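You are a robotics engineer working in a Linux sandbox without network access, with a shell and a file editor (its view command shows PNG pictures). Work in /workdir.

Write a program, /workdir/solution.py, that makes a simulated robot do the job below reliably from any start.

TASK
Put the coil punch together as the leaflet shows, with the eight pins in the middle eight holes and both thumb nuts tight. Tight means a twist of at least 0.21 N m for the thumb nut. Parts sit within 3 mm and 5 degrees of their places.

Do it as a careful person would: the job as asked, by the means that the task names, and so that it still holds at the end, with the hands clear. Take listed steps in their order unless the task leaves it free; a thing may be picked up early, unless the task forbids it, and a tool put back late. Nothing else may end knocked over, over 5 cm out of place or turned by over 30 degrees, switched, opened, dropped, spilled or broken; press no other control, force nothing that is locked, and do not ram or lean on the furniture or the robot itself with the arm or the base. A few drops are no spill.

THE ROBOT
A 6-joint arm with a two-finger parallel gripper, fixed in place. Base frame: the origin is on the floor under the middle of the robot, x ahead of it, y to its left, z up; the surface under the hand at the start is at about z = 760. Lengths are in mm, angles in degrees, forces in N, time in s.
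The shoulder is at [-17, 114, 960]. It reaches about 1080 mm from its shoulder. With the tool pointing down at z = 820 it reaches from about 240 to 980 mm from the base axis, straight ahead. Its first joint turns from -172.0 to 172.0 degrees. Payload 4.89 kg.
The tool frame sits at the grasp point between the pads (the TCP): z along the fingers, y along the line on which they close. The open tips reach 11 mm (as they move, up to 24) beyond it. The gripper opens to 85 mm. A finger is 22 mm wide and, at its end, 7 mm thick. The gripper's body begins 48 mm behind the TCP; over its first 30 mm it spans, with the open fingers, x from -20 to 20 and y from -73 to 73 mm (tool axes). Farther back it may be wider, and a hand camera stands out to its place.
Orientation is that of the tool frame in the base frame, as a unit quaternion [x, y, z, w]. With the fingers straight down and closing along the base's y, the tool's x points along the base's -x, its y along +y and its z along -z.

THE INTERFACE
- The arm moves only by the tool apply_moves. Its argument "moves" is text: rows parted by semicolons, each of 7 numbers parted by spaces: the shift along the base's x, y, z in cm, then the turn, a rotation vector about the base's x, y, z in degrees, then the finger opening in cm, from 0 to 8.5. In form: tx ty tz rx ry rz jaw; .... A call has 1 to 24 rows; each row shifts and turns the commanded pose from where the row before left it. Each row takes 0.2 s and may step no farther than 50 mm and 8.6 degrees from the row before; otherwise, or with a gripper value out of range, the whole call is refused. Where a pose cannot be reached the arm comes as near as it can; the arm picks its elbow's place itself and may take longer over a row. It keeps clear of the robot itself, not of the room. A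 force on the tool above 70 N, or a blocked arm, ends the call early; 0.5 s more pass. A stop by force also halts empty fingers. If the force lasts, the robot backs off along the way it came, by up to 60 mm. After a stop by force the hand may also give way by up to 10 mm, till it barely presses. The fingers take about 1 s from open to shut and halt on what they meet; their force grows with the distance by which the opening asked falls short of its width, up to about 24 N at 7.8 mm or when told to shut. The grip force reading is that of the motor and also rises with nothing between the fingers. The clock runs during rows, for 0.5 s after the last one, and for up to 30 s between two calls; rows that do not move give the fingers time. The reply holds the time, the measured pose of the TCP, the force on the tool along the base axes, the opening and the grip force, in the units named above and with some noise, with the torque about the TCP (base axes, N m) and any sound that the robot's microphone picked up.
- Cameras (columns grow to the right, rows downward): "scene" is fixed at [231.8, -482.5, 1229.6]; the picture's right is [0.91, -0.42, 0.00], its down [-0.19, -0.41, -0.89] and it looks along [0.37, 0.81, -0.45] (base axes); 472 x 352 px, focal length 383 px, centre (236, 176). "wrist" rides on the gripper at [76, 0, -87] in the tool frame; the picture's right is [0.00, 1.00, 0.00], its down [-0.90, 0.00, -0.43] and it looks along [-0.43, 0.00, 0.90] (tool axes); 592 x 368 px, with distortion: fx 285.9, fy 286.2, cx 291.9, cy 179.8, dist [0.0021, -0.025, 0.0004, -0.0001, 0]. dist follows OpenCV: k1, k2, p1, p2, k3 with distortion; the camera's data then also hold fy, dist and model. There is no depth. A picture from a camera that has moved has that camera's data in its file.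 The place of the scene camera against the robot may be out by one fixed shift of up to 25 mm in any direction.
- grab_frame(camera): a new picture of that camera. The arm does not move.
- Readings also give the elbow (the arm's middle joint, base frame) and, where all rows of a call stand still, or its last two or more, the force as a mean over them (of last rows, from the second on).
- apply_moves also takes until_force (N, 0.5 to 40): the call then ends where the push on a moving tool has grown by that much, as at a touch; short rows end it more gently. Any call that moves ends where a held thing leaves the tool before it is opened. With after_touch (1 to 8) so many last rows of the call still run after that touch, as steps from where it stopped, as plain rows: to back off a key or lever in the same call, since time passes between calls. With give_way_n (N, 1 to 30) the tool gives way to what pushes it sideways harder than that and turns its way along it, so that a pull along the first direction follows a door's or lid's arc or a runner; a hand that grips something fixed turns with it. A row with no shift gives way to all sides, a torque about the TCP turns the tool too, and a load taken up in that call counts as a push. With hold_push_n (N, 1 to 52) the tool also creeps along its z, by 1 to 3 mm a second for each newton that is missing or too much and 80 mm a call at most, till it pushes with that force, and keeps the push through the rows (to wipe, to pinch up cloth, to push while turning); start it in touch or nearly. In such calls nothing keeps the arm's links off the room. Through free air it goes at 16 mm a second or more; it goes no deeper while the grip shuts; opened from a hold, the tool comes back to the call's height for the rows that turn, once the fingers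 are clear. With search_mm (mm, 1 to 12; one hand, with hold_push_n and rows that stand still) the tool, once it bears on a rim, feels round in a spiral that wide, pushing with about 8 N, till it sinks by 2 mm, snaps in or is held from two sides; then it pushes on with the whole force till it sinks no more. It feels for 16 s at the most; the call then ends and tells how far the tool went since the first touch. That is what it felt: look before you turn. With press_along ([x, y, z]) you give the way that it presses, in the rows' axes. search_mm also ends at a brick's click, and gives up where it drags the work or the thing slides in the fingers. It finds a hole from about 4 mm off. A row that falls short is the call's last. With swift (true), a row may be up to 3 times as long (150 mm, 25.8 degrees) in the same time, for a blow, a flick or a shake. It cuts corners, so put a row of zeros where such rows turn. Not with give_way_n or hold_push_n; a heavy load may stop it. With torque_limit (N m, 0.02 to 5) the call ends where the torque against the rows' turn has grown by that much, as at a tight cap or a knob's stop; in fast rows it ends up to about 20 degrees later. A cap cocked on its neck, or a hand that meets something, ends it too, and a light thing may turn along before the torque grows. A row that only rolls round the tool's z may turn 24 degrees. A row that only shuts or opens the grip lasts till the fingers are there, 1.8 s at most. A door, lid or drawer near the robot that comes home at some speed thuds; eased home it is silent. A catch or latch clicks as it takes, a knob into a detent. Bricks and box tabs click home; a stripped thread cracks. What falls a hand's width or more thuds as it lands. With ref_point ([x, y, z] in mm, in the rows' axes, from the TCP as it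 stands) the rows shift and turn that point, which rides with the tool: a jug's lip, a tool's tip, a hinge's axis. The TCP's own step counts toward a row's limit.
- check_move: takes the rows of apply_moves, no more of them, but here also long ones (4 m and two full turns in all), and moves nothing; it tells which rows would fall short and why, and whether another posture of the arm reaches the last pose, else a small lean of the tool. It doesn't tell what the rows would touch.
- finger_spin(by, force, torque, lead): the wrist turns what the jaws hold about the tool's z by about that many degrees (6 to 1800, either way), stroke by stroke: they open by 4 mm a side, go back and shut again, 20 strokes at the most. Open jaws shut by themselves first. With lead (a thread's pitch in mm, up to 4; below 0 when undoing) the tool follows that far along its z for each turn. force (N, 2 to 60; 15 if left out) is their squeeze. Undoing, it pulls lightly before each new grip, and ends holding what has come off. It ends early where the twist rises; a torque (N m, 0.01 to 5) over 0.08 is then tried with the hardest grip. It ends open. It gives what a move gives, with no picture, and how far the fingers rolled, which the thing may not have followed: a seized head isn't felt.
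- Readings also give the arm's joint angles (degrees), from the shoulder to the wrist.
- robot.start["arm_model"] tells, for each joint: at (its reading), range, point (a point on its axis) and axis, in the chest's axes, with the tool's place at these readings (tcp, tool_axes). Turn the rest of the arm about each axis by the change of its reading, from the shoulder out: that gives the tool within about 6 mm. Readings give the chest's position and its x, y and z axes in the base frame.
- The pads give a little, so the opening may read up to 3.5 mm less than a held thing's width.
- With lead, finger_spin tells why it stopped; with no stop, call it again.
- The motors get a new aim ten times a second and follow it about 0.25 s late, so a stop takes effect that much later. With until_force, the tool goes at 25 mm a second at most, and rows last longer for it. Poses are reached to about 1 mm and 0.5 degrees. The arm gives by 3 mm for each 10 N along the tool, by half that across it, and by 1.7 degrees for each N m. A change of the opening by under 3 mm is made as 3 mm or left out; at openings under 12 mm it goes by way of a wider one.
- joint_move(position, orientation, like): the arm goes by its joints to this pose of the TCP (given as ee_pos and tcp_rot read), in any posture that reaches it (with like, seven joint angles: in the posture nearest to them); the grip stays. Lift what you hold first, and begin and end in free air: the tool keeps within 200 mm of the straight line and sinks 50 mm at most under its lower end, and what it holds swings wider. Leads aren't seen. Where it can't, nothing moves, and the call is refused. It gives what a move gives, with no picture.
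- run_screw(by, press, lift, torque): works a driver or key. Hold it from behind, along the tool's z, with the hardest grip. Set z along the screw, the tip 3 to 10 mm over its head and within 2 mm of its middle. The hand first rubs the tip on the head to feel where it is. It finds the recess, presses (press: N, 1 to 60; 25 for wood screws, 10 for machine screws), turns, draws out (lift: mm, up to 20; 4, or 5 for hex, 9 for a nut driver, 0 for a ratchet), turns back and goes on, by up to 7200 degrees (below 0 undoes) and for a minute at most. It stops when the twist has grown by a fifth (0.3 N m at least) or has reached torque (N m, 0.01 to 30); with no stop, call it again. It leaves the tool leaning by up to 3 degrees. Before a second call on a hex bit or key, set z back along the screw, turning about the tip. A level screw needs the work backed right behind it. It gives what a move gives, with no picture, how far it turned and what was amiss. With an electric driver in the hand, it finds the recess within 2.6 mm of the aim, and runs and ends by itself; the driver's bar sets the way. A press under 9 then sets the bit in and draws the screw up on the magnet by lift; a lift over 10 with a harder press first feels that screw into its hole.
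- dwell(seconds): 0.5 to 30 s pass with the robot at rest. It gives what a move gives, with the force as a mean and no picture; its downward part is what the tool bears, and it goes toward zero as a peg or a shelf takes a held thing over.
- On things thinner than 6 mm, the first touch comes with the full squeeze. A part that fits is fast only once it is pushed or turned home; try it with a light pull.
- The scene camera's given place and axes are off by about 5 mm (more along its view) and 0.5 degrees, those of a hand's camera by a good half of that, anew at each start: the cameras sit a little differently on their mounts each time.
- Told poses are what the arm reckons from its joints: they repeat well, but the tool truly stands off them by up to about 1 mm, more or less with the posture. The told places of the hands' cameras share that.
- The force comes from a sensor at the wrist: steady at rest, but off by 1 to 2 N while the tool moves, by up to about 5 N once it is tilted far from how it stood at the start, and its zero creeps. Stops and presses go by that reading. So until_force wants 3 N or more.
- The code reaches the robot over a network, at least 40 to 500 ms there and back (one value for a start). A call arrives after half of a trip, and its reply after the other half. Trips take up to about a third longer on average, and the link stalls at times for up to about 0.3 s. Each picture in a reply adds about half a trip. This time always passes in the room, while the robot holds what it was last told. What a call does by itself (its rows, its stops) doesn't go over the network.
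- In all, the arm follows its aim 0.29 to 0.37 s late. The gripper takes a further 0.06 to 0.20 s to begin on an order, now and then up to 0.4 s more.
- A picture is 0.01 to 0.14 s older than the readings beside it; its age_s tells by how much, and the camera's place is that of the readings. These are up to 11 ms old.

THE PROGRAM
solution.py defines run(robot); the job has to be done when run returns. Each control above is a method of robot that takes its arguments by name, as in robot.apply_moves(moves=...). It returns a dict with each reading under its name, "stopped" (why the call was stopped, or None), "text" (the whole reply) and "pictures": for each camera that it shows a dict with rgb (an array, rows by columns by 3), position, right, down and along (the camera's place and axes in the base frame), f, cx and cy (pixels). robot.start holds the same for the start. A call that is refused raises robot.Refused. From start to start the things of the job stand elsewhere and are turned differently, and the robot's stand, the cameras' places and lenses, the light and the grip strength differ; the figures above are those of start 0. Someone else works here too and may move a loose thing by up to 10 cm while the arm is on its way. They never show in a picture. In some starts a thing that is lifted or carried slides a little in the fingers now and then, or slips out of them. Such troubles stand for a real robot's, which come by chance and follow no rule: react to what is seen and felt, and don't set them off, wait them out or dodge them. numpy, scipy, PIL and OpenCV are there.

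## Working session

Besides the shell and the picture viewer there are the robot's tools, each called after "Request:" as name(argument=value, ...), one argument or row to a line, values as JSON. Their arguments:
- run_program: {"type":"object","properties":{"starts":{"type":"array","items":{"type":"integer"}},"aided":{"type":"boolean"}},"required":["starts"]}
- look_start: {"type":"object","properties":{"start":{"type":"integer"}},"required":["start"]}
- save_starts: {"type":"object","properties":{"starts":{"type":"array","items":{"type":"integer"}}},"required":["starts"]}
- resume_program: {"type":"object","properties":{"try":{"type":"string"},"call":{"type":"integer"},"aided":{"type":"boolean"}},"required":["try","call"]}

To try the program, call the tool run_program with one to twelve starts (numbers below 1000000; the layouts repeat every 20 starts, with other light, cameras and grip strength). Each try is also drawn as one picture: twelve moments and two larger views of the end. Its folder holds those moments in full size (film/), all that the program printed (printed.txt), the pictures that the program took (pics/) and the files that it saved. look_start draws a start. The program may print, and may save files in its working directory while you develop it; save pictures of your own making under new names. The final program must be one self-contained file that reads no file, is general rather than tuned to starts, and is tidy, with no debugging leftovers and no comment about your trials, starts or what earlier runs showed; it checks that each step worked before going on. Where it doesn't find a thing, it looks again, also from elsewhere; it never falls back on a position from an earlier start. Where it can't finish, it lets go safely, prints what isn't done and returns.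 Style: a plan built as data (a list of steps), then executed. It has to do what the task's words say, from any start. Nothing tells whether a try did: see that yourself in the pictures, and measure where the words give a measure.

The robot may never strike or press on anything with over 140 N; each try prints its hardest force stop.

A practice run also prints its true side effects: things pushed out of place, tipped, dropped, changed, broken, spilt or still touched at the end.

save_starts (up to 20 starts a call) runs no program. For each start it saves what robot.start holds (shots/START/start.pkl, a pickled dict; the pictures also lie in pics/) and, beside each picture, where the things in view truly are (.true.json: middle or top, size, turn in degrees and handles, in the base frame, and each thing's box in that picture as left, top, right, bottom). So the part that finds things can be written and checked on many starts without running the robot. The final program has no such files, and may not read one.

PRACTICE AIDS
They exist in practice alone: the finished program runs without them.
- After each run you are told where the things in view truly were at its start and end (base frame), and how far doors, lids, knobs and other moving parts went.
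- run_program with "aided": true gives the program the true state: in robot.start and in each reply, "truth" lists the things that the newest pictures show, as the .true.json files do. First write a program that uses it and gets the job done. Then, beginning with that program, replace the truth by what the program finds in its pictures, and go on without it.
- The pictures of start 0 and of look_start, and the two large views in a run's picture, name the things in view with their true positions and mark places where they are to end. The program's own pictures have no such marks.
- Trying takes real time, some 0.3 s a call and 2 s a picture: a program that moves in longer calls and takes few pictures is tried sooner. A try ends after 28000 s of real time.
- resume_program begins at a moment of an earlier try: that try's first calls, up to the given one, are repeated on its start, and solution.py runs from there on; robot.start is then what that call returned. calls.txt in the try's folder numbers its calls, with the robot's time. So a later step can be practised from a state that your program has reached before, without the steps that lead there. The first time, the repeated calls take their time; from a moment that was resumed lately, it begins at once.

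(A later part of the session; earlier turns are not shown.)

```bash
cd /workdir && cat src/g_hand.py
```

```text
# ---------------------------------------------------------------- looking, carrying, taking and letting go

OVERHEAD = TABLE + 360      # the hand passes over everything here, the leaflet too
CARRY = TABLE + 150         # what is carried passes over the posts here
LOOK = 70.0                 # a part is measured from this far above its grip
NEST_DROP = 17.0            # a pin that is put back is let go this far above the bottom of its nest
FEELERS = [(0, 0), (0, 0)] + [0.8 * pose(yaw=angle)[:2, 0] for angle in (0, 180, 60, 240, 120, 300)]


def overlook(point):
    """A tool pose from which the camera looks down at a point of the table."""
    radius, azimuth = np.hypot(*point), np.degrees(np.arctan2(point[1], point[0]))
    reach = np.clip(radius - 35, 380, 780)
    lean = max(0.0, np.degrees(np.arctan2(radius - reach + 76, 445)) - 14)
    return pose(yaw=azimuth) @ pose(reach, 0, OVERHEAD) @ DOWN @ turn(y=-0.8 * lean)


class Hand:
    """The arm at the bench."""

    def __init__(self, robot):
        self.arm = Arm(robot)
        self.chain = self.arm.chain
        self.bench = self.lost = None
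        self.held = self.grip = self.hold = None        # `hold` is the held thing's pose in the tool's frame
        self.doubt = 0                                  # how far it may hang lower than that

    # -- moving

    def body(self):
        """Points on the hand and its load, in the tool's frame."""
        points = hand_skin(round(self.arm.jaw))
        return np.vstack([points, apply(self.hold, self.held.kind.skin)]) if self.held else points

    def ways(self, goal, points):
        """Waypoints to the goal: straight if it is near, else over the top and ever wider round the leaflet."""
        start = self.arm.aim
        if apart(start, goal) < 90 and angle_between(start, goal) < 30:
            yield [goal]
        for level in (CARRY, CARRY + 60, OVERHEAD - 60):
            ends = [self.chain.within_reach(raised(T, max(0.0, level - apply(T, points)[:, 2].min())))
                    for T in (start, goal)]
            yield ends + [goal]
            for detour in (70, 140, 220):
                inner = [self.chain.drawn_in(T, min(detour, max(0, np.hypot(*T[:2, 3]) - 450))) for T in ends]
                yield [ends[0], *inner, ends[1], goal]

    def travel(self, goal):
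        points = self.body()[::2]
        obstacles = self.bench.obstacles(without=[self.held])
        margin = min(18.0, 0.8 * gap(obstacles, points, [self.arm.aim, goal]))
        for way in self.ways(goal, points) if gap(obstacles, points, [goal]) > 2.5 else ():
            poses = self.chain.through(self.arm.aim, way)
            if (gap(obstacles, points, self.chain.through(self.arm.aim, way, 20)) >= margin
                    and self.chain.reaches(*poses[::2]) and self.arm.can_follow(poses)):
                arrived = self.arm.follow(poses, rest=1)
                self.check_hold()
                if not arrived:
                    raise Trouble(f"the arm stopped on its way ({self.arm.reply['stopped']})")
                return
        raise Trouble("there is no free way for the hand")

    def withdraw(self):
        """Draws the hand straight up into free air."""
        height = CARRY - apply(self.arm.aim, self.body())[:, 2].min()
        if height > 0:
            self.arm.move(self.chain.within_reach(raised(self.arm.aim, height)), step=8, until_force=30)
        self.check_hold()

    def strain(self, T, rise, grip, obstacles):
        """The cost of coming down to a pose from that far above, or None if it is out of reach or too tight."""
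        skin, cant = hand_skin(round(grip.opening)), abs(T[2, 1])
        if cant > 0.5 or (apply(T, skin)[:, 2] < TABLE + np.where(skin[:, 2] < -20, 8, -1.2)).any():
            return None
        low = self.chain.solve(T)
        high = None if low is None or abs(low[5]) > 157 else self.chain.solve(raised(T, rise))
        if high is None or self.chain.forward(low)[1][3:, 2].min() < TABLE + 85:
            return None
        room = gap(obstacles, skin, [raised(T, h) for h in (0, rise / 2, rise)])
        if room < 5 and headroom(obstacles, apply(T, skin)) < -1.2:
            return None
        return 150 / max(room, 4) + 30 * cant + abs(low[5]) / 30 + max(0.0, 45 - high[2]) / 4 + abs(low[4] - 90) / 6

    # -- looking

    def view(self):
        view = self.arm.view()
        if self.held:
            self.held.pose = view.tool @ self.hold
            view.load = copy(self.held)
        return view

    def chart(self, views, middle, half):
        return Map(views, np.subtract(middle, half), np.add(middle, half), self.bench.leaflet)

    def find_leaflet(self):
        self.arm.move(raised(self.arm.aim, OVERHEAD - self.arm.aim[2, 3]), jaw=85)
        views = []
        for azimuth in (12, -20, 40, -5, 25):
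            self.arm.move(pose(yaw=azimuth) @ pose(460, 0, OVERHEAD) @ DOWN @ turn(y=-42), rest=1)
            views.append(self.view())
            T, score = find_leaflet(views, pose(850, 100, TABLE, -90), (300, 750), 20, 26, 18)
            T, score = find_leaflet(views, T, (40, 30), 5, 10, 10)
            if score > 0.5 - 0.04 * len(views):
                self.bench = Bench(leaflet_thing(T))
                return
        raise Trouble("the leaflet is not to be seen")

    def overview(self, offset=(0, 0)):
        """Pictures of the whole table, which runs to both sides of the leaflet."""
        x, y = self.bench.leaflet.pose[:2, 3]
        views = []
        for i, side in enumerate((130, -130, -390, -650)):
            for ahead in (470, 720, 970)[::1 - 2 * (i % 2)]:
                if ahead < x or side < -150:
                    self.arm.move(overlook(np.add((ahead, y + side), offset)), rest=1)
                    views.append(self.view())
        return views

    def whole_table(self):
        return (725, self.bench.leaflet.pose[1, 3] - 185), (475, 665)

    def calibrate(self):
        """Looks at the base with the hand turned three ways and moved aside, to find the camera's true mount."""
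        base = self.bench.base
        above = self.chain.within_reach(pose(*base.pose[:2, 3], TABLE + 250, self.chain.azimuth(base.pose)) @ DOWN)
        above = self.chain.drawn_in(above, 30)
        views = []
        for T in (above @ pose(yaw=-90), above, raised(above @ pose(50, 40), 30), above @ pose(yaw=90)):
            self.travel(T)
            views.append(self.view())
        self.arm.mount, base.pose = calibrate(views, base.pose, self.arm.mount)

    def sight(self, thing, views, reach=12.0, swing=5.0):
        """Measures a thing near its known pose. Tells whether it is there."""
        fit = measure(views, thing.kind, thing.pose, reach, swing, self.bench.others(thing))
        there = fit.good(0.72 if thing.kind is BASE else 0.5)
        if there:
            thing.move_to(fit.pose)
        return there

    def look_round(self, point, level):
        """Views of a point of the table from three sides, with the hand at that level or as near it as is safe."""
        above = pose(*point, level, self.chain.azimuth(pose(*point))) @ DOWN
        obstacles, views = self.bench.obstacles(), []
        for yaw in (-100, 0, 100):
            stands = (self.chain.within_reach(self.chain.drawn_in(raised(above @ pose(yaw=yaw) @ pose(x=35), up), back))
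                      for up, back in ((0, 0), (40, 0), (40, 50), (90, 60), (140, 80)))
            for stand in stands:
                if gap(obstacles, self.body(), [stand]) > 25:
                    self.travel(stand)
                    views.append(self.view())
                    break
        return views

    def find_in_nest(self, pin):
        block = self.bench.all_of(BLOCK)[0]
        block.move_to(self.track_down(block))
        views = self.look_round(block.pose[:2, 3], CARRY + 20)
        self.sight(block, views)
        others = [thing for thing in self.bench.things if thing is not pin]
        for nest in self.bench.empty_nests():
            if refine(views, PIN, nest, (1, 1, 0.5, 1, 1, 0), others).good(0.6, 40):
                pin.pose = nest
                block.riders.append(pin)
                return True
        return False

    def search(self, thing):
        """Seeks a thing that is not where it was."""
        self.lost = thing
        if not self.held:
            self.arm.grip(85)
        self.bench.detach(thing)
        if not (thing.kind is PIN and self.find_in_nest(thing)):
            thing.move_to(self.track_down(thing))
        self.lost = None

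    def track_down(self, thing):
        """The pose of a thing, sought round its last place first and then all over the table."""
        kind, middle = thing.kind, thing.middle[:2, 3]
        known = [other for other in self.bench.things if other is not thing and other not in thing.riders]
        known.append(self.bench.leaflet)
        for nearby in (True, False):
            views = self.look_round(middle, OVERHEAD) if nearby else self.overview() + self.overview((-60, 110))
            window = (middle, 190 + kind.radius) if nearby else self.whole_table()
            if kind in (BASE, BLOCK):
                for found in self.chart(views, *window).find(kind, like=thing):
                    return found.pose
                continue
            for guess in hunt(views, kind, known, *window, 140 if nearby else 36)[:3]:
                thing.pose = guess.pose
                spot = thing.middle[:2, 3]
                for fit in hunt(self.look_round(spot, CARRY + 20), kind, known, spot, kind.radius + 45, 140)[:1]:
                    if fit.good(0.58):
                        return squared_up(kind, fit.pose)
        thing.pose = pose(*middle, TABLE)
        raise Trouble(f"the {kind.name} is not to be found")

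    # -- taking and letting go

    def check_hold(self):
        if self.held and self.arm.opening < max(self.grip.width - 5, 0.8):
            thing, self.held = self.held, None
            thing.pose = self.arm.pose @ self.hold
            self.lost = thing
            raise Trouble(f"the {thing.kind.name} has slipped out of the fingers")

    def taking(self, kind, T, grip, obstacles):
        """The cheapest of the poses that are the same as this one for that grip, as (cost, pose), or None."""
        options = [(self.strain(T @ other @ grip.tool, LOOK, grip, obstacles), T @ other) for other in TURNS[kind]]
        return min((option for option in options if option[0] is not None), key=lambda option: option[0], default=None)

    def choose(self, thing, options, obstacles):
        """The grip of the best (cost, grip) option that can be had where the thing lies, or None."""
        best = None
        for cost, grip in sorted(options, key=lambda option: option[0]):
            if best and cost > best[0] - 5:
                break
            take = self.taking(thing.kind, thing.pose, grip, obstacles)
            if take and (not best or cost + take[0] < best[0]):
                best = (cost + take[0], take[1], grip)
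                if thing.kind.is_round:
                    break
        if best:
            thing.pose = best[1]
        return best and best[2]

    def approach(self, thing, grip):
        """Looks at a thing from above its grip. Tells whether it lies as the grip was chosen for."""
        before = thing.pose
        self.travel(raised(thing.pose @ grip.tool, LOOK))
        self.arm.grip(grip.opening)
        if not self.sight(thing, [self.view()]):
            self.search(thing)
            return False
        return thing.is_at(before, 8, 4)

    def close_on(self, name, goal, grip, above=35.0):
        """Comes down round something and shuts the fingers on it."""
        self.arm.settle(raised(goal, above), across=0.4, height=0.6, heading=0.3)
        if self.arm.move(raised(self.arm.aim, 4 - above), step=3, until_force=6):
            self.arm.rise(-4, step=1, until_force=4)
        if (self.arm.pose - goal)[2, 3] < 2.2:
            self.arm.grip(0)
            if -4.5 < self.arm.opening - grip.width < 2.5:
                return
        grip.cost += 3
        self.arm.grip(grip.opening)
        self.arm.move(raised(goal, LOOK))
        raise Trouble(f"the fingers did not get hold of the {name}")

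    def take(self, thing, grip):
        self.close_on(thing.kind.name, thing.pose @ grip.tool, grip)
        self.bench.detach(thing)
        self.held, self.grip, self.doubt = thing, grip, 0
        off = six_of(inv(self.arm.pose) @ thing.pose @ grip.tool)
        self.hold = motion(off * (1, 0, 1, 0, 1, 0)) @ inv(grip.tool)       # the pads centre and square it

    def lift(self, height=LOOK):
        free = self.arm.rise(min(height, 30), step=5, until_force=25)
        if free and height > 30:
            self.arm.rise(height - 30)
        self.check_hold()
        if not free:
            raise Trouble(f"the {self.held.kind.name} is caught")

    def weigh_up(self, view):
        """Measures how the thing sits in the fingers, where it may have slid or swung."""
        view = copy(view)
        view.load = None
        kind, T = self.held.kind, view.tool @ self.hold
        pads = inv(self.hold) @ pose(z=fingertip(self.grip.width) - 6)
        yaw = 0.0 if kind.is_round else 0.5
        fit = refine([view], kind, T, (0.7, 0.7, 0.4, 0.4, 0.7, yaw), pivot=pads)
        for down, margin in ((0, 0.13), (8, 0.25 if kind.is_round else 0.13)):
            if not fit.good(0.7):
                slid = sweep([view], kind, T, (9, 0, down, 0, 18, 0), pivot=pads)
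                other = refine([view], kind, slid, (1, 0.7, 0.6 + down / 8, 0.4, 2, yaw), pivot=pads)
                if other.support > fit.support + margin:
                    fit, self.doubt = other, 6
        if fit.good(0.45, 15):
            self.hold = inv(view.tool) @ fit.pose
        return fit.good(0.45, 15)

    def touched_at(self, level):
        """The held thing's underside bears on that level. That tells its distance, which the camera judges least well."""
        ray = apply(self.arm.pose @ self.hold, (0, 0, 0)) - (self.arm.pose @ self.arm.mount)[:3, 3]
        miss = level - 0.4 - (self.arm.pose @ self.hold)[2, 3]
        if self.held.kind.is_round and 1.5 < abs(miss) < 12:
            self.hold = inv(self.arm.pose) @ shifted(self.arm.pose @ self.hold, ray * miss / ray[2])

    def let_go(self, rise=LOOK):
        thing, self.held = self.held, None
        thing.pose = self.arm.pose @ self.hold
        self.arm.grip(self.grip.opening)
        self.arm.move(self.chain.within_reach(raised(self.arm.aim, rise)), step=20, rest=1)

    def set_down(self, place):
        """Puts the held thing on the table."""
        thing = self.held
        if thing.kind is PIN and place[2, 3] > TABLE + NEST_DROP:
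            return self.put_in_nest(place) or self.put_away(nests=False)
        self.travel(raised(place @ inv(self.hold), LOOK))
        self.weigh_up(self.view())
        goal = place @ inv(self.hold)
        self.arm.move(raised(goal, LOOK), raised(goal, 55))
        if not self.arm.move(raised(goal, 4), step=4, until_force=6) and self.height_over(place) > 9 + self.doubt:
            self.lift()
            raise Trouble(f"something is in the way where the {thing.kind.name} was to be put down")
        self.arm.rise(-12 - self.doubt, step=1, until_force=3)
        self.let_go()
        thing.pose = place
        if not self.sight(thing, [self.view()]):
            self.search(thing)

    def put_in_nest(self, place):
        """Brings the tip of the held pin into a nest of the block, and lets it slide home. Tells whether it did."""
        pin, block = self.held, self.bench.all_of(BLOCK)[0]
        seat = inv(block.pose) @ place
        for offset in FEELERS:
            self.travel(raised(block.pose @ seat @ inv(self.hold), 45))
            view = self.view()
            self.weigh_up(view)
            self.sight(block, [view], 6)
            self.arm.settle(raised(block.pose @ seat @ pose(*offset) @ inv(self.hold), 11), self.hold[:3, 3], 0.3)
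            if self.arm.rise(-14, step=1, until_force=4):
                self.let_go()
                pin.pose = raised(block.pose @ seat, -NEST_DROP)
                block.riders.append(pin)
                return True
            self.touched_at(TABLE + 28)
            self.lift(30)
        return False

    def height_over(self, place):
        return (self.arm.pose @ self.hold)[2, 3] - place[2, 3]

    # -- moving things on the table

    def free_places(self, thing, kept_clear=()):
        """Places for a thing on bare cloth within easy reach, the best first. It swings round with the arm."""
        room = self.bench.room([other for other in self.bench.things if other is not thing] + list(kept_clear))
        spots = np.unique(np.round(self.bench.bare / 20) * 20, axis=0)
        spare = room(spots) - thing.kind.radius
        reach = np.linalg.norm(spots - self.chain.points[0, :2], axis=1)
        cost = np.linalg.norm(spots - thing.pose[:2, 3], axis=1) - 5 * np.minimum(spare, 70)
        usable = (spare > 20) & (reach > 380 + thing.kind.radius) & (reach < 860 - thing.kind.radius)
        places = []
        for spot in spots[usable][np.argsort(cost[usable])]:
            place = pose(*spot, TABLE)
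            if len(places) < 8 and all(apart(place, other) > 50 for other in places):
                swing = self.chain.azimuth(place) - self.chain.azimuth(thing.pose)
                places.append(place @ pose(yaw=yaw_of(thing.pose) + swing))
        return places

    def havens(self, thing, nests=True):
        """Places from which a part is easier to take: upright ones first, then those that lead to standing it up."""
        kind, free = thing.kind, self.free_places(thing)
        if kind is not PIN:
            yield from (place @ pose(yaw=yaw) for place in free for yaw in ((0,) if kind.is_round else (35, -35, 0)))
        elif nests:
            yield from (raised(nest, NEST_DROP) for nest in self.bench.empty_nests())
        if kind in LYING:
            obstacles = self.bench.obstacles(without=[thing])
            for lift, place, yaw in product((0, 6), free, (180, 120, 240, 70, 290)):
                T = pose(*place[:3, 3], self.chain.azimuth(place) + yaw) @ LYING[kind]
                if self.taking(kind, T, RIGHTING[kind][0], obstacles):
                    yield raised(T, lift)
            yield from (place @ kind.tipped(180) if kind is NUT else place for place in free)

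    def put_away(self, nests=True):
        """Puts whatever the fingers hold on a free place."""
        thing = self.held
        thing.pose = self.arm.pose @ self.hold
        obstacles = self.bench.obstacles(without=[thing])
        for place in self.havens(thing, nests):
            put = self.taking(thing.kind, place, self.grip, obstacles)
            if put:
                return self.set_down(put[1])
        raise Trouble(f"there is no place for the {thing.kind.name}")

    def carry(self, thing, places):
        """Moves a thing to the first of these places that the hand can serve, if it still lies where it did."""
        kind, obstacles = thing.kind, self.bench.obstacles(without=[thing])
        takes = [(take[0] + grip.cost, take[1], grip) for grip in MOVING_GRIPS[kind]
                 for take in [self.taking(kind, thing.pose, grip, obstacles)] if take]
        takes.sort(key=lambda take: take[0])
        for place in places if takes else ():
            for _, turned, grip in takes[:10]:
                put = self.taking(kind, place, grip, obstacles)
                if put:
                    thing.pose = turned
                    if self.approach(thing, grip):
                        self.take(thing, grip)
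                        self.lift()
                        self.set_down(put[1])
                    return
        self.lost = thing
        raise Trouble(f"there is no grip for the {kind.name}")

    def post_grip(self, T, post, shift, obstacles):
        """The tool's pose for pulling on a post of the base at this pose, or None. The pads face the pull."""
        at = pose(*apply(T, (post, ROW, 0)), np.degrees(np.arctan2(shift[1], shift[0])) - 90)
        options = []
        for grip in POST_GRIPS:
            costs = [self.strain(shifted(at @ grip.tool, way), 90, grip, obstacles) for way in (0, shift)]
            if None not in costs:
                options.append((sum(costs), at @ grip.tool))
        return min(options, key=lambda option: option[0], default=(None, None))[1]

    def drag(self, post, shift):
        """Pulls the base along the table by a post, if it still stands where it did."""
        base, grip = self.bench.base, POST_GRIPS[0]
        before, obstacles = base.pose, self.bench.obstacles(without=[base])
        goal = self.post_grip(before, post, shift, obstacles)
        if goal is None:
            raise Trouble("there is no room for the hand at the post")
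        self.travel(raised(goal, 90))
        self.arm.grip(grip.opening)
        if not self.sight(base, [self.view()]):
            self.search(base)
        goal = self.post_grip(base.pose, post, shift, obstacles)
        if goal is None or not base.is_at(before, 8, 4):
            return
        self.close_on("post", goal, grip, 80)
        start = self.arm.pose
        self.arm.move(shifted(self.arm.aim, shift), step=4, until_force=35)
        self.arm.move(shifted(self.arm.pose, -shift / np.linalg.norm(shift)), rest=1)
        base.move_to(dragged(base.pose, post, (self.arm.pose - start)[:3, 3] * (1, 1, 0) + 1e-3)[-1])
        self.arm.grip(grip.opening)
        self.arm.rise(90, step=20)
        self.search(base)
```

```bash
cd /workdir && cat src/h_work.py
```

```text
# ---------------------------------------------------------------- the work

@dataclass
class Step:
    name: str
    action: object
    kind: Kind = None
    seat: np.ndarray = None     # the part's place in the base's frame
    mouth: float = POST_TOP     # height of its underside where it meets post, dowel or hole

    @property
    def drop(self):
        return self.mouth - self.seat[2, 3]


PITCH, THREAD_START, TIGHT = 1.25, 7.6, 0.32


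class Fitter(Hand):
    """Carries out the steps."""

    def attempt(self, step):
        """Carries out a step, and puts things right after each trouble. Tells whether it is done."""
        for self.tries in range(7):
            try:
                if self.tries:
                    self.recover(step)
                step.action(self, step)
                return True
            except Exception as trouble:
                print(f"{step.name}: {trouble}")
        return False

    def recover(self, step):
        """Draws back. A part that has given trouble twice is put down and looked at afresh; a lost one is sought."""
        self.withdraw()
        if self.lost and not self.held:
            self.arm.grip(85)
            if not (self.lost.kind is step.kind and self.seek_on_guide(self.lost, step)):
                self.search(self.lost)
            self.lost = None
        if self.held and (self.grip not in GRIPS.get(step.kind, ()) or step.kind is TRAY or self.tries % 2 == 0):
            thing = self.held
            self.put_away()
            self.search(thing)

    def retire(self):
        """Leaves the hand empty and clear of everything."""
        with suppress(Exception):
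            self.withdraw()
            if self.held:
                self.put_away()
        if self.held:
            self.arm.rise(-300, step=3, until_force=4)
            self.let_go()
        self.arm.move(self.chain.within_reach(raised(self.arm.aim, max(0.0, CARRY + 60 - self.arm.aim[2, 3]))),
                      until_force=30)

    def survey(self, step):
        """Finds the base, calibrates the camera on it, and then finds all other parts."""
        if not self.bench:
            self.find_leaflet()
        bench, views = self.bench, self.overview(np.random.uniform(-1, 1, 2) * 40 * bool(self.tries))
        bench.things = self.chart(views, *self.whole_table()).find(BASE)
        if not bench.things:
            raise Trouble("the base is not to be seen")
        self.calibrate()
        for view in views:
            view.pose = view.tool @ self.arm.mount
        chart = self.chart(views, *self.whole_table())
        if not bench.take_stock(chart):
            chart = self.chart(views + self.overview((-60, 110)), *self.whole_table())
            if not bench.take_stock(chart):
                raise Trouble("not all the parts are to be seen")
        bench.note_floor(chart)

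    def seating(self, step, T, obstacles):
        """The grips with which the hand can bring a part to its seat on a base at this pose, with their costs."""
        for grip in GRIPS[step.kind]:
            cost = self.strain(T @ step.seat @ grip.tool, step.drop + 25, grip, obstacles)
            if step.kind is TRAY and self.strain(T @ FRONT @ grip.tool, LOOK, grip, obstacles) is None:
                continue
            if cost is not None:
                yield cost + grip.cost, grip

    def grip_for(self, thing, step):
        """The best grip that serves both where the thing lies and at its seat, or None."""
        base = self.bench.base
        apart_from_punch = self.bench.obstacles(without=[base, *base.riders, thing])
        around = apart_from_punch if self.on_guide(thing, step) else self.bench.obstacles(without=[thing])
        return self.choose(thing, self.seating(step, base.pose, apart_from_punch), around)

    def on_guide(self, thing, step):
        """Whether a part is in the slot, on its post or in its hole, if only part of the way."""
        x, y, z, *swing = six_of(inv(self.bench.base.pose @ step.seat) @ thing.pose)
        if step.kind is TRAY:
            return abs(x) < 8 and -110 < y < 5 and abs(z) < 10 and np.linalg.norm(swing) < 12
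        return np.hypot(x, y) < 4 and -3 < z < step.drop and abs(thing.pose[2, 2]) > 0.96

    def fetch(self, step):
        """Takes a part for the step. One that lies awkwardly is moved to a better place first."""
        for _ in range(8):
            thing = min(self.bench.loose(step.kind), key=lambda part: apart(part.pose, self.bench.base.pose @ step.seat))
            grip = self.grip_for(thing, step)
            if not grip:
                self.carry(thing, self.havens(thing))
            elif self.approach(thing, grip):
                return self.take(thing, grip)
        raise Trouble(f"the {step.kind.name} cannot be taken")

    # -- the tray

    def plan_room(self):
        """The pulls on the base after which the tray can go in and all seats are in reach, and the ground needed."""
        base, light = self.bench.base, self.bench.loose(TRAY, STOP, SPRING, NUT)
        room = self.bench.room([thing for thing in self.bench.things if thing not in (base, *light)])
        obstacles = self.bench.obstacles(without=[base, *light])

        def can_pull(pulls):
            T = base.pose
            for post, shift in pulls:
                if self.post_grip(T, post, shift, obstacles) is None:
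                    return False
                T = dragged(T, post, shift)[-1]
            return all(any(self.seating(step, T, obstacles)) for step in PLAN if step.kind)

        for plans in drag_plans(base.pose, room):
            for _, pulls, passed in plans[:60]:
                if can_pull(pulls):
                    return pulls, [Thing(CORRIDOR, passed[-1])] + [Thing(SLEDGE, T) for T in passed[1:]]
        raise Trouble("there is no room to slide the tray in")

    def make_room(self):
        """Takes one step toward a clear way into the slot. Tells whether it was clear already."""
        pulls, ground = self.plan_room()
        for thing in self.bench.loose(STOP, SPRING, NUT, TRAY):
            needed = ground[1:] if thing.kind is TRAY else ground
            if any(area.covers(thing.skin[:, :2], 15).any() for area in needed):
                self.carry(thing, self.free_places(thing, ground))
                return False
        if pulls:
            self.drag(*pulls[0])
        return not pulls

    def bring_before_slot(self, tray, step):
        base = self.bench.base
        for _ in range(16):
            if not self.make_room():
                continue
            if not tray.is_at(base.pose @ FRONT, 7, 4):
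                self.carry(tray, [base.pose @ FRONT] + self.free_places(tray, [Thing(CORRIDOR, base.pose)]))
                continue
            self.travel(raised(base.pose @ pose(y=50) @ self.grip_for(tray, step).tool, 160))
            if self.sight(base, [self.view()]) and tray.is_at(base.pose @ FRONT, 7, 4):
                return
            self.search(base)
        raise Trouble("the tray cannot be brought before the slot")

    def enter_slot(self, step):
        """Lifts the held tray to the slot and pushes its front edge in."""
        self.lift(10)
        for side, height in ((0, 2), (0, 3.5), (0.8, 2), (-0.8, 2), (0, 0.7)):
            track = self.bench.base.pose @ pose(side, 0, step.seat[2, 3] + height)
            self.arm.settle(track @ pose(y=-126) @ inv(self.hold), apply(self.hold, (0, 56, 0)), 0.25, 0.4, 0.15)
            if self.push_to(-106, 1.5, 5):
                return
            self.push_to(-133, 4, 30)
        self.arm.rise(-14, step=1, until_force=3)
        self.let_go()
        raise Trouble("the tray does not enter the slot")

    def slide_in(self, step):
        tray = self.bench.all_of(TRAY)[0]
        if not self.on_guide(tray, step):
            self.bring_before_slot(tray, step)
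        self.fetch(step)
        if self.on_guide(tray, step):
            depth = (inv(self.bench.base.pose) @ tray.pose)[1, 3]
            self.arm.move(self.bench.base.pose @ pose(0, depth, step.seat[2, 3] + 1) @ inv(self.hold), step=2)
        else:
            self.enter_slot(step)
        self.push_to(step.seat[1, 3] - 4, 4, 10)
        self.push_to(step.seat[1, 3] + 4, 1, 4)
        self.arm.rise(-4, step=1, until_force=3)
        self.leave(step)

    def push_to(self, depth, step, force):
        """Moves the held tray along the slot to that y of the base. Tells whether it got there without that force."""
        base = self.bench.base.pose
        length = depth - (inv(base) @ self.arm.aim @ self.hold)[1, 3]
        arrived = self.arm.move(shifted(self.arm.aim, length * base[:3, 1]), step=step, until_force=force)
        self.check_hold()
        return arrived

    # -- parts that go on from above

    def look_at_seat(self, step, stand, target, reach):
        self.travel(stand)
        view = self.view()
        if not self.weigh_up(view):
            raise Trouble(f"the {step.kind.name} cannot be made out in the fingers")
        if not self.sight(target, [view], reach):
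            self.search(self.bench.base)
            raise Trouble("the base is not where it was")

    def aim_at(self, step):
        """Looks at the base and at the held part from beside the seat. Gives the seat's pose."""
        base = self.bench.base
        if step.kind is PIN:
            carrier = self.bench.all_of(CARRIER)[0]
            self.look_at_seat(step, base.pose @ step.seat @ pose(0, 31, step.drop + 12) @ inv(self.hold), carrier, 6)
            return carrier.pose @ pose(step.seat[0, 3], 0, -29)
        above = raised(base.pose @ step.seat, CARRY - TABLE - step.seat[2, 3]) @ inv(self.hold)
        obstacles = self.bench.obstacles(without=[self.held])
        middle = (inv(above) @ base.pose)[:2, 3]
        sides = [above @ pose(np.clip(middle[0] + 25, -60, 60), y) for y in both(55)]
        stand = max(sides, key=lambda T: self.chain.reaches(T) * gap(obstacles, self.body(), [T])
                    - 0.05 * apart(T, base.pose))
        self.look_at_seat(step, stand, base, 12)
        if step.kind is NUT:
            stud = Thing(STUD, base.pose @ step.seat)
            self.look_at_seat(step, raised(stud.pose, step.drop + 9) @ inv(self.hold) @ pose(x=-26), stud, 3)
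            return stud.pose
        return base.pose @ step.seat

    def bring_over(self, step, seat):
        """Holds the part right above its mouth."""
        mouth = raised(seat, step.drop) @ inv(self.hold)
        self.arm.move(raised(mouth, min(25.0, self.arm.aim[2, 3] - mouth[2, 3]) if step.kind is not STOP else 100))
        self.arm.settle(raised(mouth, 3 + self.doubt), self.hold[:3, 3], 0.2, heading=0.08 if step.kind.is_long else 0.3)

    def thread_on(self, step):
        """Lowers the held part past its mouth. Gives its seat."""
        for offset in FEELERS:
            seat = self.aim_at(step) @ pose(*offset)
            self.bring_over(step, seat)
            if self.arm.rise(-9 - self.doubt, step=1, until_force=4 if step.kind in (PIN, NUT) else 5):
                return seat
            self.touched_at(TABLE + step.mouth)
            self.lift(28)
        raise Trouble(f"the {step.kind.name} does not go on")

    def lower_to(self, seat, height):
        """Lowers the held part to that height over its seat. Tells whether it went freely, and stayed level."""
        torque, way = self.arm.torque, height - self.height_over(seat)
        if way > -1:
            return True
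        return self.arm.rise(way, step=3, until_force=5, rest=2) and np.linalg.norm(self.arm.torque - torque) < 0.17

    def slide_down(self, seat):
        """Lowers the held part to its seat. Where it catches, as on the posts' shoulders, it feels its way on."""
        for catches in range(5):
            if catches:
                self.arm.follow([], rest=3, hold_push_n=8, search_mm=2)
                self.arm.aim = self.arm.pose
                self.check_hold()
            if self.lower_to(seat, max(3, TABLE + SHOULDER - 3 - seat[2, 3])) and self.lower_to(seat, 3):
                self.arm.rise(-5, step=1, until_force=3)
            if self.height_over(seat) < (5 if self.held.kind.is_long else 2.5):
                return
        raise Trouble(f"the {self.held.kind.name} sticks on its way down")

    def hold_on_guide(self, step):
        """Gets a part into the fingers and past its mouth. Gives its seat."""
        if not self.held:
            self.fetch(step)
            if self.on_guide(self.held, step):
                return self.bench.base.pose @ step.seat
            self.lift()
        return self.thread_on(step)

    def put_on(self, step):
        self.slide_down(self.hold_on_guide(step))
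        self.leave(step)

    def leave(self, step):
        """Lets go of the part, and checks by eye that it sits in its place."""
        thing, base = self.held, self.bench.base
        self.let_go()
        seat = thing.pose = base.pose @ step.seat
        fit = refine([self.view()], thing.kind, seat, (0.7, 0.7, 0.5, 0.3, 0.3, 0.3), self.bench.others(thing))
        if not (fit.good(0.5, 15) and thing.is_at(fit.pose, 3, 3)):
            self.lost = thing
            raise Trouble(f"the {thing.kind.name} is not seen in its place")
        base.riders.append(thing)

    def seek_on_guide(self, thing, step):
        """Looks for a part that was lost near its seat, in the seat or on the way into it. Tells whether it is there."""
        base, kind = self.bench.base, step.kind
        if apart(thing.pose, base.pose @ step.seat) > (115 if kind is TRAY else 15):
            return False
        views = self.look_round((base.pose @ step.seat @ pose(y=-70 * (kind is TRAY)))[:2, 3], CARRY + 50)
        if not self.sight(base, views):
            base.move_to(self.track_down(base))
            return False
        if kind is TRAY:
            stations, slack = [pose(y=-out) for out in range(0, 112, 8)], (0, 4, 3, 3, 0, 0)
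        else:
            stations, slack = [pose(z=up) for up in np.arange(0, step.drop - 2, 8)], (0, 0, 4, 0, 5 * kind.is_long, 0)
        others = [other for other in self.bench.things if other is not thing]
        fits = [refine(views, kind, sweep(views, kind, base.pose @ step.seat @ station, slack, others),
                       (0.7, 0.7, 1, 0.5, 0.5, 0.3), others) for station in stations]
        fit = max(fits, key=lambda fit: fit.support)
        if fit.good(0.6, 30):
            thing.pose = fit.pose
        return fit.good(0.6, 30)

    # -- the nuts

    def screw_on(self, step):
        seat = self.hold_on_guide(step)
        if self.height_over(seat) > THREAD_START + 1:
            self.slide_down(raised(seat, THREAD_START))
        for _ in range(4):
            why = self.arm.spin(by=900, force=15, torque=TIGHT, lead=PITCH)
            if why:
                break
        if "torque asked" not in (why or "") or self.height_over(seat) > 4.5:
            self.lost = self.held
            self.let_go()
            raise Trouble(f"the thumb nut did not run down ({why})")
        self.leave(step)


PLAN = [
    Step("find the parts", Fitter.survey),
    Step("chip tray into the slot", Fitter.slide_in, TRAY, pose(0, -12, 8), 50),
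    Step("paper stop on the dowels", Fitter.put_on, STOP, pose(DOWEL_X, -32, DECK), DECK + 14),
    Step("stripper plate on the posts", Fitter.put_on, STRIPPER, pose(0, ROW, 43)),
    *[Step(f"spring {n} on its post", Fitter.put_on, SPRING, pose(x, ROW, 49)) for n, x in enumerate(POSTS, 1)],
    Step("pin carrier on the springs", Fitter.put_on, CARRIER, pose(0, ROW, 74)),
    *[Step(f"pin {n} in its hole", Fitter.put_on, PIN, pose(x, ROW, 45), 86) for n, x in enumerate(HOLES[2:10], 1)],
    Step("pressure bar on the posts", Fitter.put_on, BAR, pose(0, ROW, 86)),
    *[Step(f"thumb nut {n} tight", Fitter.screw_on, NUT, pose(x, ROW, 107)) for n, x in enumerate(POSTS, 1)],
]


def run(robot):
    fitter, remaining = Fitter(robot), list(PLAN)
    while remaining and fitter.attempt(remaining[0]):
        remaining.pop(0)
    fitter.retire()
    print("Not done: " + "; ".join(step.name for step in remaining) if remaining else "The coil punch is put together.")
```

```bash
cd /workdir && ls runs | tail -30 | tr '\n' ' '; echo; for r in 038_start47 038_start43 037_start51 033_start51 033_start59; do d=$(ls -d runs/${r}* 2>/dev/null | head -1); [ -n "$d" ] && echo "## $d" && ./lg $r | grep -B1 -A2 '{35}' | head -24; done
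```

```text
029_start35 029_start41 029_start43 030_start43 031_start35 031_start46 031_start51 031_start52 031_start54 031_start57 031_start58 031_start59 032_start42 032_start48 032_start56 033_start35 033_start51 033_start52 033_start54 034_start54 035_start54 036_start54 037_start41 037_start42 037_start46 037_start48 038_start42 038_start43 038_start46 038_start47 
## runs/038_start47
[66] move 4 {4} OK z 82.2 F [-0.3 0.1 0.3] M [-0.03 -0.04 -0.01] w 31.6
[68] move 38 {35} STOP row 13: the force on the tool passed its limit at 70 N (the readings a z 76.9 F [0.4 -0.8 0.2] M [-0.01 -0.11 -0.03] w 7.9
[85] fit measure punch base [22] d [0.34 -0.48 0.38 -0. 0. 0.14] at [448.3 296.6 760.4] -56.8 sup 0.95/173
[88] settle [0.03 -0.01 -0.05] [0. -0.32 -0.16]
--
[91] move 4 {4} OK z 82.2 F [-0.2 -0.2 0.1] M [0.02 -0.03 0.] w 31.6
[93] move 25 {35} STOP row 6: F z 79.5 F [9.1 2.8 0.] M [0.04 -0.18 -0.02] w 7.9
[110] fit measure punch base [26] d [-0. -0.05 0.21 -0. -0. 0.06] at [454.4 293.6 760.2] -54.74 sup 0.94/180
[114] settle [-0.39 -0.16 0.18] [-0.24 0.24 -0.08]
--
[117] move 4 {4} OK z 82.0 F [-0.3 0.1 0.2] M [-0.02 -0.04 0.02] w 32.4
[120] move 25 {35} OK z 76.7 F [-13.8 3.1 -3.8] M [0.12 0.14 0.07] w 7.9
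[138] fit measure chip tray [30] d [-0.67 0.31 -0.48 -0. 0. -0.77] at [400.4 581.2 759.6] -151.9 sup 0.72/146
[138] take chip tray w 13 tilt 0 tool tilt 0
## runs/038_start43
[67] move 4 {4} OK z 82.0 F [-0.9 0.5 1.5] M [-0.07 -0.12 0.] w 31.7
[70] move 38 {35} OK z 78.0 F [9. 8.2 -5.4] M [0.01 -0.13 0.09] w 7.9
[87] fit measure chip tray [22] d [0.41 0.42 -0.3 -0. 0. 0.03] at [881.3 -70.3 759.7] -102.14 sup 0.76/134
[87] take chip tray w 13 tilt 0 tool tilt 0
## runs/033_start51
[71] move 27 {6} OK z 80.4 F [0.9 -0.4 -0.1] M [0.04 0.13 0.01] w 32.9
[73] move 15 {35} STOP row 12: F z 80.8 F [-8.2 4.4 2.2] M [0.1 0.24 0.02] w 8.1
[83] fit measure thumb nut [20] d [-0.24 -0.37 -0.05 -0. 0. 0.] at [447.2 -448.6 759.9] -60.0 sup 0.95/62
[88] settle [-0.26 0.26 0.39] [0.02 0.26 -0.25]
--
[111] move 27 {6} OK z 79.5 F [-0.1 -0.2 0.2] M [0.02 -0.04 0.02] w 31.8
[113] move 26 {35} STOP row 6: F z 79.3 F [-6. -5.2 0.] M [-0.05 0.21 -0.01] w 8.1
[123] fit measure punch base [25] d [0.04 0.35 0.02 0. 0. 0.03] at [610.1 -207.8 760.] -5.31 sup 0.93/304
[125] settle [0.05 0.1 -0.5] [0.08 0.24 -0.08]
[127] move 27 {6} OK z 80.1 F [0. -0.2 0.1] M [0.02 -0.02 0.02] w 31.4
[129] move 25 {35} STOP row 9: F z 79.7 F [-6.7 -0.9 0.3] M [0.05 0.08 0.] w 8.1
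[139] fit measure punch base [27] d [-0.38 -0.16 -0.64 0. -0. 0.01] at [587.8 -202.2 759.4] -1.81 sup 0.83/279
[143] settle [0.07 0.12 0.53] [-0.06 -0.1 0.16]
[145] move 27 {6} OK z 79.4 F [0.4 -0.2 0.2] M [0.01 0.06 0.03] w 31.4
[147] move 15 {35} OK z 77.7 F [17. 3.6 0.] M [0.12 -0.15 0.08] w 8.1
[157] fit measure chip tray [29] d [0.13 0.04 -0.3 0. -0. -0.25] at [803.9 -463.7 759.7] 62.4 sup 0.78/128
[159] settle [0.02 -0.31 0.58] [0.16 -0.25 -0.02]
```

```bash
cd /workdir && ls runs/038_start47* | head -20 | tr '\n' ' '; sed -n 64,72p runs/038_start47*/calls.txt | cut -c1-260; ./lg 038_start47 | sed -n 1,30p; cat devlib.py show.py | head -80
```

```text
calls.txt film film.png h037.pkl h040.pkl h047.pkl h050.pkl h057.pkl h060.pkl h067.pkl h070.pkl h077.pkl h080.pkl h093.pkl h096.pkl h116.pkl h119.pkl h139.pkl h142.pkl h145.pkl 64 151.6 s apply_moves
65 153.0 s apply_moves
66 154.9 s apply_moves
67 157.2 s apply_moves
68 160.5 s apply_moves
69 161.9 s apply_moves
70 164.1 s apply_moves
71 166.2 s apply_moves
72 168.6 s apply_moves
[0] == 0 find the parts t=0 cpu=1
[3] leaflet [850. 260.] -90 0.54
[3] leaflet [850. 255.] -90 0.63
[36] fit calibrate punch base [11] d [0.93 0.33 2.36 0. 0.27 0.07] at [421.5 306.3 762.4] -66.35 sup 0.98/329
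[36] fit calibrate punch base [12] d [-0.39 -1.15 2.45 0.38 0.06 0.11] at [425.2 308. 762.4] -66.31 sup 0.97/355
[36] fit calibrate punch base [13] d [0.48 -0.6 3.21 0.42 -0.09 0.1] at [426.1 307.4 763.2] -66.32 sup 0.99/354
[36] fit calibrate punch base [14] d [0.26 -0.04 2.14 -0.01 -0.39 0.06] at [426.7 303.8 762.1] -66.36 sup 0.98/347
[36] calib [75.33 -3.91 -85.27] [-3.2 -0.1 1.54 0.58 0.44 -0.34] [423.98 305.36 760.] -65.87
[36] == 1 chip tray into the slot t=63 cpu=32
[40] fit measure chip tray [15] d [-0.4 0.47 -0.21 -0. -0. 0.3] at [671. 217.8 759.8] 168.4 sup 0.85/144
[40] take chip tray w 13 tilt 0 tool tilt 0
[44] settle [-0.08 -0.12 0.29] [-0.02 -0.16 0.]
[45] move 11 {6} OK z 37.1 F [-0.3 -0.2 0.3] M [0.04 -0.05 0.03] w 28.8
[46] move 4 {4} OK z 33.5 F [0. 0.1 0.3] M [-0.03 0.03 0.01] w 28.8
[48] move 6 {25} OK z 63.1 F [-0.1 0.2 -0.8] M [0. -0.01 0.] w 13.9
[49] set_down [400. 580. 760.] tilt 0 tool tilt 0
[52] fit weigh_up chip tray [16] d [-0.68 -0.24 0.26 0.15 0.08 -0.14] at [400.3 582.2 830.1] -151.96 sup 0.78/128
[54] move 13 {6} OK z 39.5 F [-0.3 0.1 -0.2] M [0.01 -0.03 0.02] w 13.9
[55] move 12 {3} STOP row 9: F z 33.7 F [-0.5 0.5 0.6] M [-0.08 -0.04 0.] w 13.9
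[58] fit measure chip tray [17] d [-0. -0.12 0.12 0. -0. 0.12] at [401. 579.9 760.1] -151.85 sup 0.79/143
[62] fit measure punch base [18] d [-0.1 -0.52 0.09 -0. 0. 0.18] at [423.9 304.8 760.1] -65.68 sup 0.95/197
[63] settle [-0.28 0.03 -0.43] [-0.16 0.32 -0.16]
[65] move 26 {6} OK z 86.3 F [0. -0.1 0.3] M [0. 0.01 0.] w 31.6
[66] move 4 {4} OK z 82.2 F [-0.3 0.1 0.3] M [-0.03 -0.04 -0.01] w 31.6
[68] move 38 {35} STOP row 13: the force on the tool passed its limit at 70 N (the readings a z 76.9 F [0.4 -0.8 0.2] M [-0.01 -0.11 -0.03] w 7.9
[85] fit measure punch base [22] d [0.34 -0.48 0.38 -0. 0. 0.14] at [448.3 296.6 760.4] -56.8 sup 0.95/173
[88] settle [0.03 -0.01 -0.05] [0. -0.32 -0.16]
[90] move 26 {6} OK z 86.4 F [-0.4 0.1 0.3] M [-0.02 -0.07 0.] w 31.6
[91] move 4 {4} OK z 82.2 F [-0.2 -0.2 0.1] M [0.02 -0.03 0.] w 31.6
[93] move 25 {35} STOP row 6: F z 79.5 F [9.1 2.8 0.] M [0.04 -0.18 -0.02] w 7.9
import pickle,json,time,glob,sys
from PIL import Image
from core import *
np.set_printoptions(precision=1,suppress=True,linewidth=200)
PIC0=pickle.load(open('/workdir/shots/0/start.pkl','rb'))['pictures']['wrist']
def mkview(rgb,told,tool,opening,fix=np.eye(4)):
    p=dict(PIC0);p.update(rgb=rgb); return View(p,tool,inv(tool)@told@fix,opening)
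def truth(s):
    T={}
    for c in ['scene','wrist']:
        for t in json.load(open(f'/workdir/shots/{s%20}/pics/000_{c}.true.json'))['things']: T[(t['name'],tuple(t['centre']))]=t
    return list(T.values())
def overlay(view,things,sc=2,others=()):
    im=cv2.resize(view.rgb.astype(np.uint8),None,fx=sc,fy=sc,interpolation=cv2.INTER_CUBIC)
    for t in things:
        o=Outline(view,t.kind,t.pose,others)
        if len(o.uv)<4: continue
        m,f=o.match(1.5)
        for u,ok in zip((o.uv+.5)*sc-.5,f&(abs(m)<.7)): cv2.circle(im,tuple(np.round(u).astype(int).tolist()),1,(0,255,0) if ok else (255,0,255),-1)
    return im
def tile(ims,nc,fn='/workdir/v/s.png'):
    ims=list(ims)
    while len(ims)%nc: ims.append(ims[0]*0)
    Image.fromarray(np.vstack([np.hstack(ims[i:i+nc]) for i in range(0,len(ims),nc)])).save(fn)
from devlib import *
KINDS={k.name:k for k in (BASE,TRAY,STOP,STRIPPER,CARRIER,BAR,SPRING,NUT,PIN,BLOCK)}
def rundir(r): return glob.glob(f'/workdir/runs/{r}*')[0]
def load(r,n):
    d=pickle.load(open(f'{rundir(r)}/v{n:03d}.pkl','rb')); v=mkview(*d['v'])
    if d['load']: v.load=Thing(KINDS[d['load'][0]],d['load'][1])
    v.things=[Thing(KINDS[k],T) for k,T in d['things']]; v.leaf=d['leaf']
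    return v
if __name__=='__main__':
    r=sys.argv[1]; sc=float(sys.argv[2]); nc=int(sys.argv[3]); crop=eval(sys.argv[4]) or (0,592,0,368); ims=[]
    for a in sys.argv[5:]:
        v=load(r,int(a.rstrip('o')))
        if a.endswith('o'):
            im=overlay(v,[],sc); 
            for t in v.things:
                w=copy(v); own=v.load and np.allclose(t.pose,v.load.pose)
                if own: w.load=None
                o=Outline(w,t.kind,t.pose,[x for x in v.things if x is not t and not(own)])
                for u in (o.uv+.5)*sc-.5: cv2.circle(im,tuple(np.round(u).astype(int).tolist()),1,(255,0,255),-1)
        else: im=overlay(v,[],sc)
        im=im[int(crop[2]*sc):int(crop[3]*sc),int(crop[0]*sc):int(crop[1]*sc)].copy(); cv2.putText(im,a,(4,16),0,.5,(255,0,0),2); ims.append(im)
    tile(ims,nc)
```

```bash
cd /workdir && cat > solution.py <<'EOF'
import numpy as np
from scipy.spatial.transform import Rotation
np.set_printoptions(precision=2,suppress=True,linewidth=200)
def run(robot):
    s=robot.start; print(s['ee_pos'],s['tcp_rot'],s['width'],s['wrist_force'],s['finger_force'])
    R=Rotation.from_quat(s['tcp_rot']).as_matrix(); y=R[:,1]; print('y',y)
    d=y*np.sign(y[0])
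    for i in range(14):
        r=robot.apply_moves(moves='; '.join(['%.3f %.3f 0 0 0 0 0'%(d[0]*.4,d[1]*.4)]*2),until_force=35)
        print(i,r['ee_pos'],r['wrist_force'],r['wrist_torque'],r['width'],r['stopped'])
EOF
echo ok
```

```text
ok
```

Request:
resume_program(
  try="038_start47",
  call=67,
)

```text
start 47: the program ran to its end; ended at 178 s after 14 calls; force stops 0; side effects: die base is still touched; picture: runs/039_start47/film.png
truly, at the start (base frame, mm): punch base middle [424.0, 305.0, 823.0], turned -66.0 degrees; chip tray middle [674.0, 231.0, 775.0], turned 168.0 degrees; paper stop middle [598.0, -258.0, 770.0], turned -61.0 degrees; stripper plate middle [593.0, 543.0, 777.0], turned -81.0 degrees; pin carrier middle [657.0, 553.0, 780.0], turned -81.0 degrees; pressure bar middle [721.0, 563.0, 784.0], turned -81.0 degrees; punch pin middle [626.0, 23.0, 790.0], turned -81.0 degrees; punch pin middle [631.0, -7.0, 790.0], turned -81.0 degrees; punch pin middle [636.0, -37.0, 790.0], turned -81.0 degrees; punch pin middle [640.0, -66.0, 790.0], turned -81.0 degrees; punch pin middle [661.0, 28.0, 790.0], turned -81.0 degrees; punch pin middle [666.0, -1.0, 790.0], turned -81.0 degrees; punch pin middle [671.0, -31.0, 790.0], turned -81.0 degrees; punch pin middle [676.0, -60.0, 790.0], turned -81.0 degrees; die spring middle [733.0, 6.0, 772.0], turned -172.0 degrees; die spring middle [549.0, 63.0, 772.0], turned 125.0 degrees
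truly, at the end (base frame, mm): punch base middle [505.0, 278.0, 823.0], turned -43.0 degrees; chip tray middle [394.0, 592.0, 775.0], turned -152.0 degrees; paper stop middle [598.0, -258.0, 770.0], turned -61.0 degrees; stripper plate middle [593.0, 543.0, 777.0], turned -81.0 degrees; pin carrier middle [657.0, 553.0, 780.0], turned -81.0 degrees; pressure bar middle [721.0, 563.0, 784.0], turned -81.0 degrees; punch pin middle [626.0, 23.0, 790.0], turned -81.0 degrees; punch pin middle [631.0, -7.0, 790.0], turned -81.0 degrees; punch pin middle [636.0, -37.0, 790.0], turned -81.0 degrees; punch pin middle [640.0, -66.0, 790.0], turned -81.0 degrees; punch pin middle [676.0, -60.0, 790.0], turned -81.0 degrees; die spring middle [733.0, 6.0, 772.0], turned -172.0 degrees; die spring middle [549.0, 63.0, 772.0], turned 125.0 degrees; thumb nut middle [436.0, 41.0, 767.0], turned -56.0 degrees; thumb nut middle [454.0, -58.0, 767.0], turned -162.0 degrees; pin block middle [651.0, -19.0, 774.0], turned -81.0 degrees
[486.7, 225.6, 842.0] [0.708, -0.706, -0.001, -0.002] 7.9 [-3.9, -0.2, 0.3] 43.9
y [-1. -0. -0.]
0 [489.1, 226.2, 841.3] [-17.8, 2.0, 3.9] [0.08, 0.14, -0.02] 7.9 None
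1 [497.7, 227.2, 839.3] [-14.2, 5.9, 0.2] [-0.01, 0.19, 0.01] 7.9 None
2 [506.0, 227.5, 837.9] [-13.7, 6.1, -0.1] [0.18, -0.08, -0.01] 7.9 None
3 [513.6, 227.6, 837.4] [-13.4, 6.1, -2.1] [0.16, -0.12, 0.05] 7.9 None
4 [522.1, 227.5, 836.9] [-12.5, 6.4, -4.0] [0.05, -0.06, 0.06] 7.9 None
5 [530.2, 227.0, 836.9] [-12.4, 5.4, -3.8] [0.24, -0.11, 0.08] 7.9 None
6 [537.6, 227.2, 837.0] [-13.3, 6.7, -3.0] [0.05, -0.05, 0.03] 7.9 None
7 [546.7, 227.1, 836.7] [-12.5, 5.0, -2.2] [0.13, -0.13, 0.0] 7.9 None
8 [554.3, 227.1, 836.8] [-13.0, 3.8, -3.3] [0.13, -0.15, 0.03] 7.9 None
9 [561.8, 227.0, 836.9] [-14.9, 4.3, -0.6] [0.07, 0.17, 0.02] 7.9 None
10 [569.8, 227.1, 836.9] [-13.8, 5.3, -2.1] [0.09, -0.07, 0.07] 7.9 None
11 [577.8, 227.1, 836.7] [-14.3, 5.2, -1.3] [0.01, -0.1, 0.04] 7.9 None
12 [585.5, 227.0, 836.6] [-13.7, 4.5, -1.8] [0.07, -0.08, 0.04] 7.9 None
13 [593.7, 226.8, 836.8] [-13.7, 4.5, -1.8] [0.06, 0.01, 0.08] 7.9 None
```

```bash
cd /workdir && cat > solution.py <<'EOF'
import numpy as np
from scipy.spatial.transform import Rotation
np.set_printoptions(precision=2,suppress=True,linewidth=200)
def run(robot):
    def go(d,step,n,jaw,**k):
        r=robot.apply_moves(moves='; '.join(['%.3f 0 0 0 0 0 %.2f'%(d*step/10,jaw/10)]*n),**k)
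        print(d,step,n,jaw,k,r['ee_pos'],r['wrist_force'],r['wrist_torque'],r['width'],(r['stopped'] or '')[:90])
    go(1,4,24,0,until_force=35)
    go(-1,4,24,0,until_force=35)
    go(1,2,24,0,until_force=35)
    go(-1,2,24,0,until_force=35)
    go(1,0,4,12)
    for i in range(2):
        go(1,4,24,12,until_force=35)
        go(-1,4,24,12,until_force=35)
EOF
echo ok
```

```text
ok
```

Request:
resume_program(
  try="038_start47",
  call=67,
)

```text
start 47: the program ran to its end; ended at 202 s after 9 calls; force stops 2, the hardest at 70 N; side effects: none; picture: runs/040_start47/film.png
truly, at the start (base frame, mm): punch base middle [424.0, 305.0, 823.0], turned -66.0 degrees; chip tray middle [674.0, 231.0, 775.0], turned 168.0 degrees; paper stop middle [598.0, -258.0, 770.0], turned -61.0 degrees; stripper plate middle [593.0, 543.0, 777.0], turned -81.0 degrees; pin carrier middle [657.0, 553.0, 780.0], turned -81.0 degrees; pressure bar middle [721.0, 563.0, 784.0], turned -81.0 degrees; punch pin middle [626.0, 23.0, 790.0], turned -81.0 degrees; punch pin middle [631.0, -7.0, 790.0], turned -81.0 degrees; punch pin middle [636.0, -37.0, 790.0], turned -81.0 degrees; punch pin middle [640.0, -66.0, 790.0], turned -81.0 degrees; punch pin middle [661.0, 28.0, 790.0], turned -81.0 degrees; punch pin middle [666.0, -1.0, 790.0], turned -81.0 degrees; punch pin middle [671.0, -31.0, 790.0], turned -81.0 degrees; punch pin middle [676.0, -60.0, 790.0], turned -81.0 degrees; die spring middle [733.0, 6.0, 772.0], turned -172.0 degrees; die spring middle [549.0, 63.0, 772.0], turned 125.0 degrees
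truly, at the end (base frame, mm): punch base middle [387.0, 295.0, 823.0], turned -75.0 degrees; chip tray middle [394.0, 592.0, 775.0], turned -152.0 degrees; paper stop middle [598.0, -258.0, 770.0], turned -61.0 degrees; stripper plate middle [593.0, 543.0, 777.0], turned -81.0 degrees; pin carrier middle [657.0, 553.0, 780.0], turned -81.0 degrees; pressure bar middle [721.0, 563.0, 784.0], turned -81.0 degrees; punch pin middle [626.0, 23.0, 790.0], turned -81.0 degrees; punch pin middle [631.0, -7.0, 790.0], turned -81.0 degrees; punch pin middle [636.0, -37.0, 790.0], turned -81.0 degrees; punch pin middle [640.0, -66.0, 790.0], turned -81.0 degrees; punch pin middle [676.0, -60.0, 790.0], turned -81.0 degrees; die spring middle [733.0, 6.0, 772.0], turned -172.0 degrees; die spring middle [549.0, 63.0, 772.0], turned 125.0 degrees; thumb nut middle [436.0, 41.0, 767.0], turned -56.0 degrees; thumb nut middle [454.0, -58.0, 767.0], turned -162.0 degrees; pin block middle [651.0, -19.0, 774.0], turned -81.0 degrees
1 4 24 0 {'until_force': 35} [532.0, 227.0, 837.0] [2.7, 1.1, 0.0] [0.0, -0.09, -0.04] 7.9 stopped in row 15: the force on the tool passed its limit at 70 N (the readings are from a
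-1 4 24 0 {'until_force': 35} [438.8, 223.3, 836.8] [11.3, -11.3, -0.3] [-0.2, -0.14, 0.0] 7.9 
1 2 24 0 {'until_force': 35} [455.1, 227.3, 836.6] [-1.7, -0.1, -0.4] [0.0, -0.12, 0.0] 7.9 stopped in row 14: the force on the tool passed its limit at 70 N (the readings are from a
-1 2 24 0 {'until_force': 35} [410.6, 223.9, 837.0] [11.3, -9.6, 0.2] [-0.24, -0.13, -0.06] 7.9 
1 0 4 12 {} [410.4, 223.8, 837.0] [0.1, 0.2, 0.1] [-0.03, 0.01, -0.02] 11.5 
1 4 24 12 {'until_force': 35} [482.1, 227.9, 836.9] [-0.3, -0.1, 0.2] [-0.01, -0.04, -0.02] 11.5 stopped in row 23: the force on the tool changed by as much as was asked; the commanded po
-1 4 24 12 {'until_force': 35} [385.7, 227.3, 836.4] [0.0, -0.2, 0.0] [0.03, 0.0, 0.01] 11.5 
1 4 24 12 {'until_force': 35} [481.3, 227.2, 837.1] [-0.5, 0.1, 0.5] [-0.04, -0.08, 0.01] 11.5 
-1 4 24 12 {'until_force': 35} [385.7, 226.8, 836.9] [0.2, 0.2, 0.0] [-0.04, 0.04, -0.01] 11.5
```

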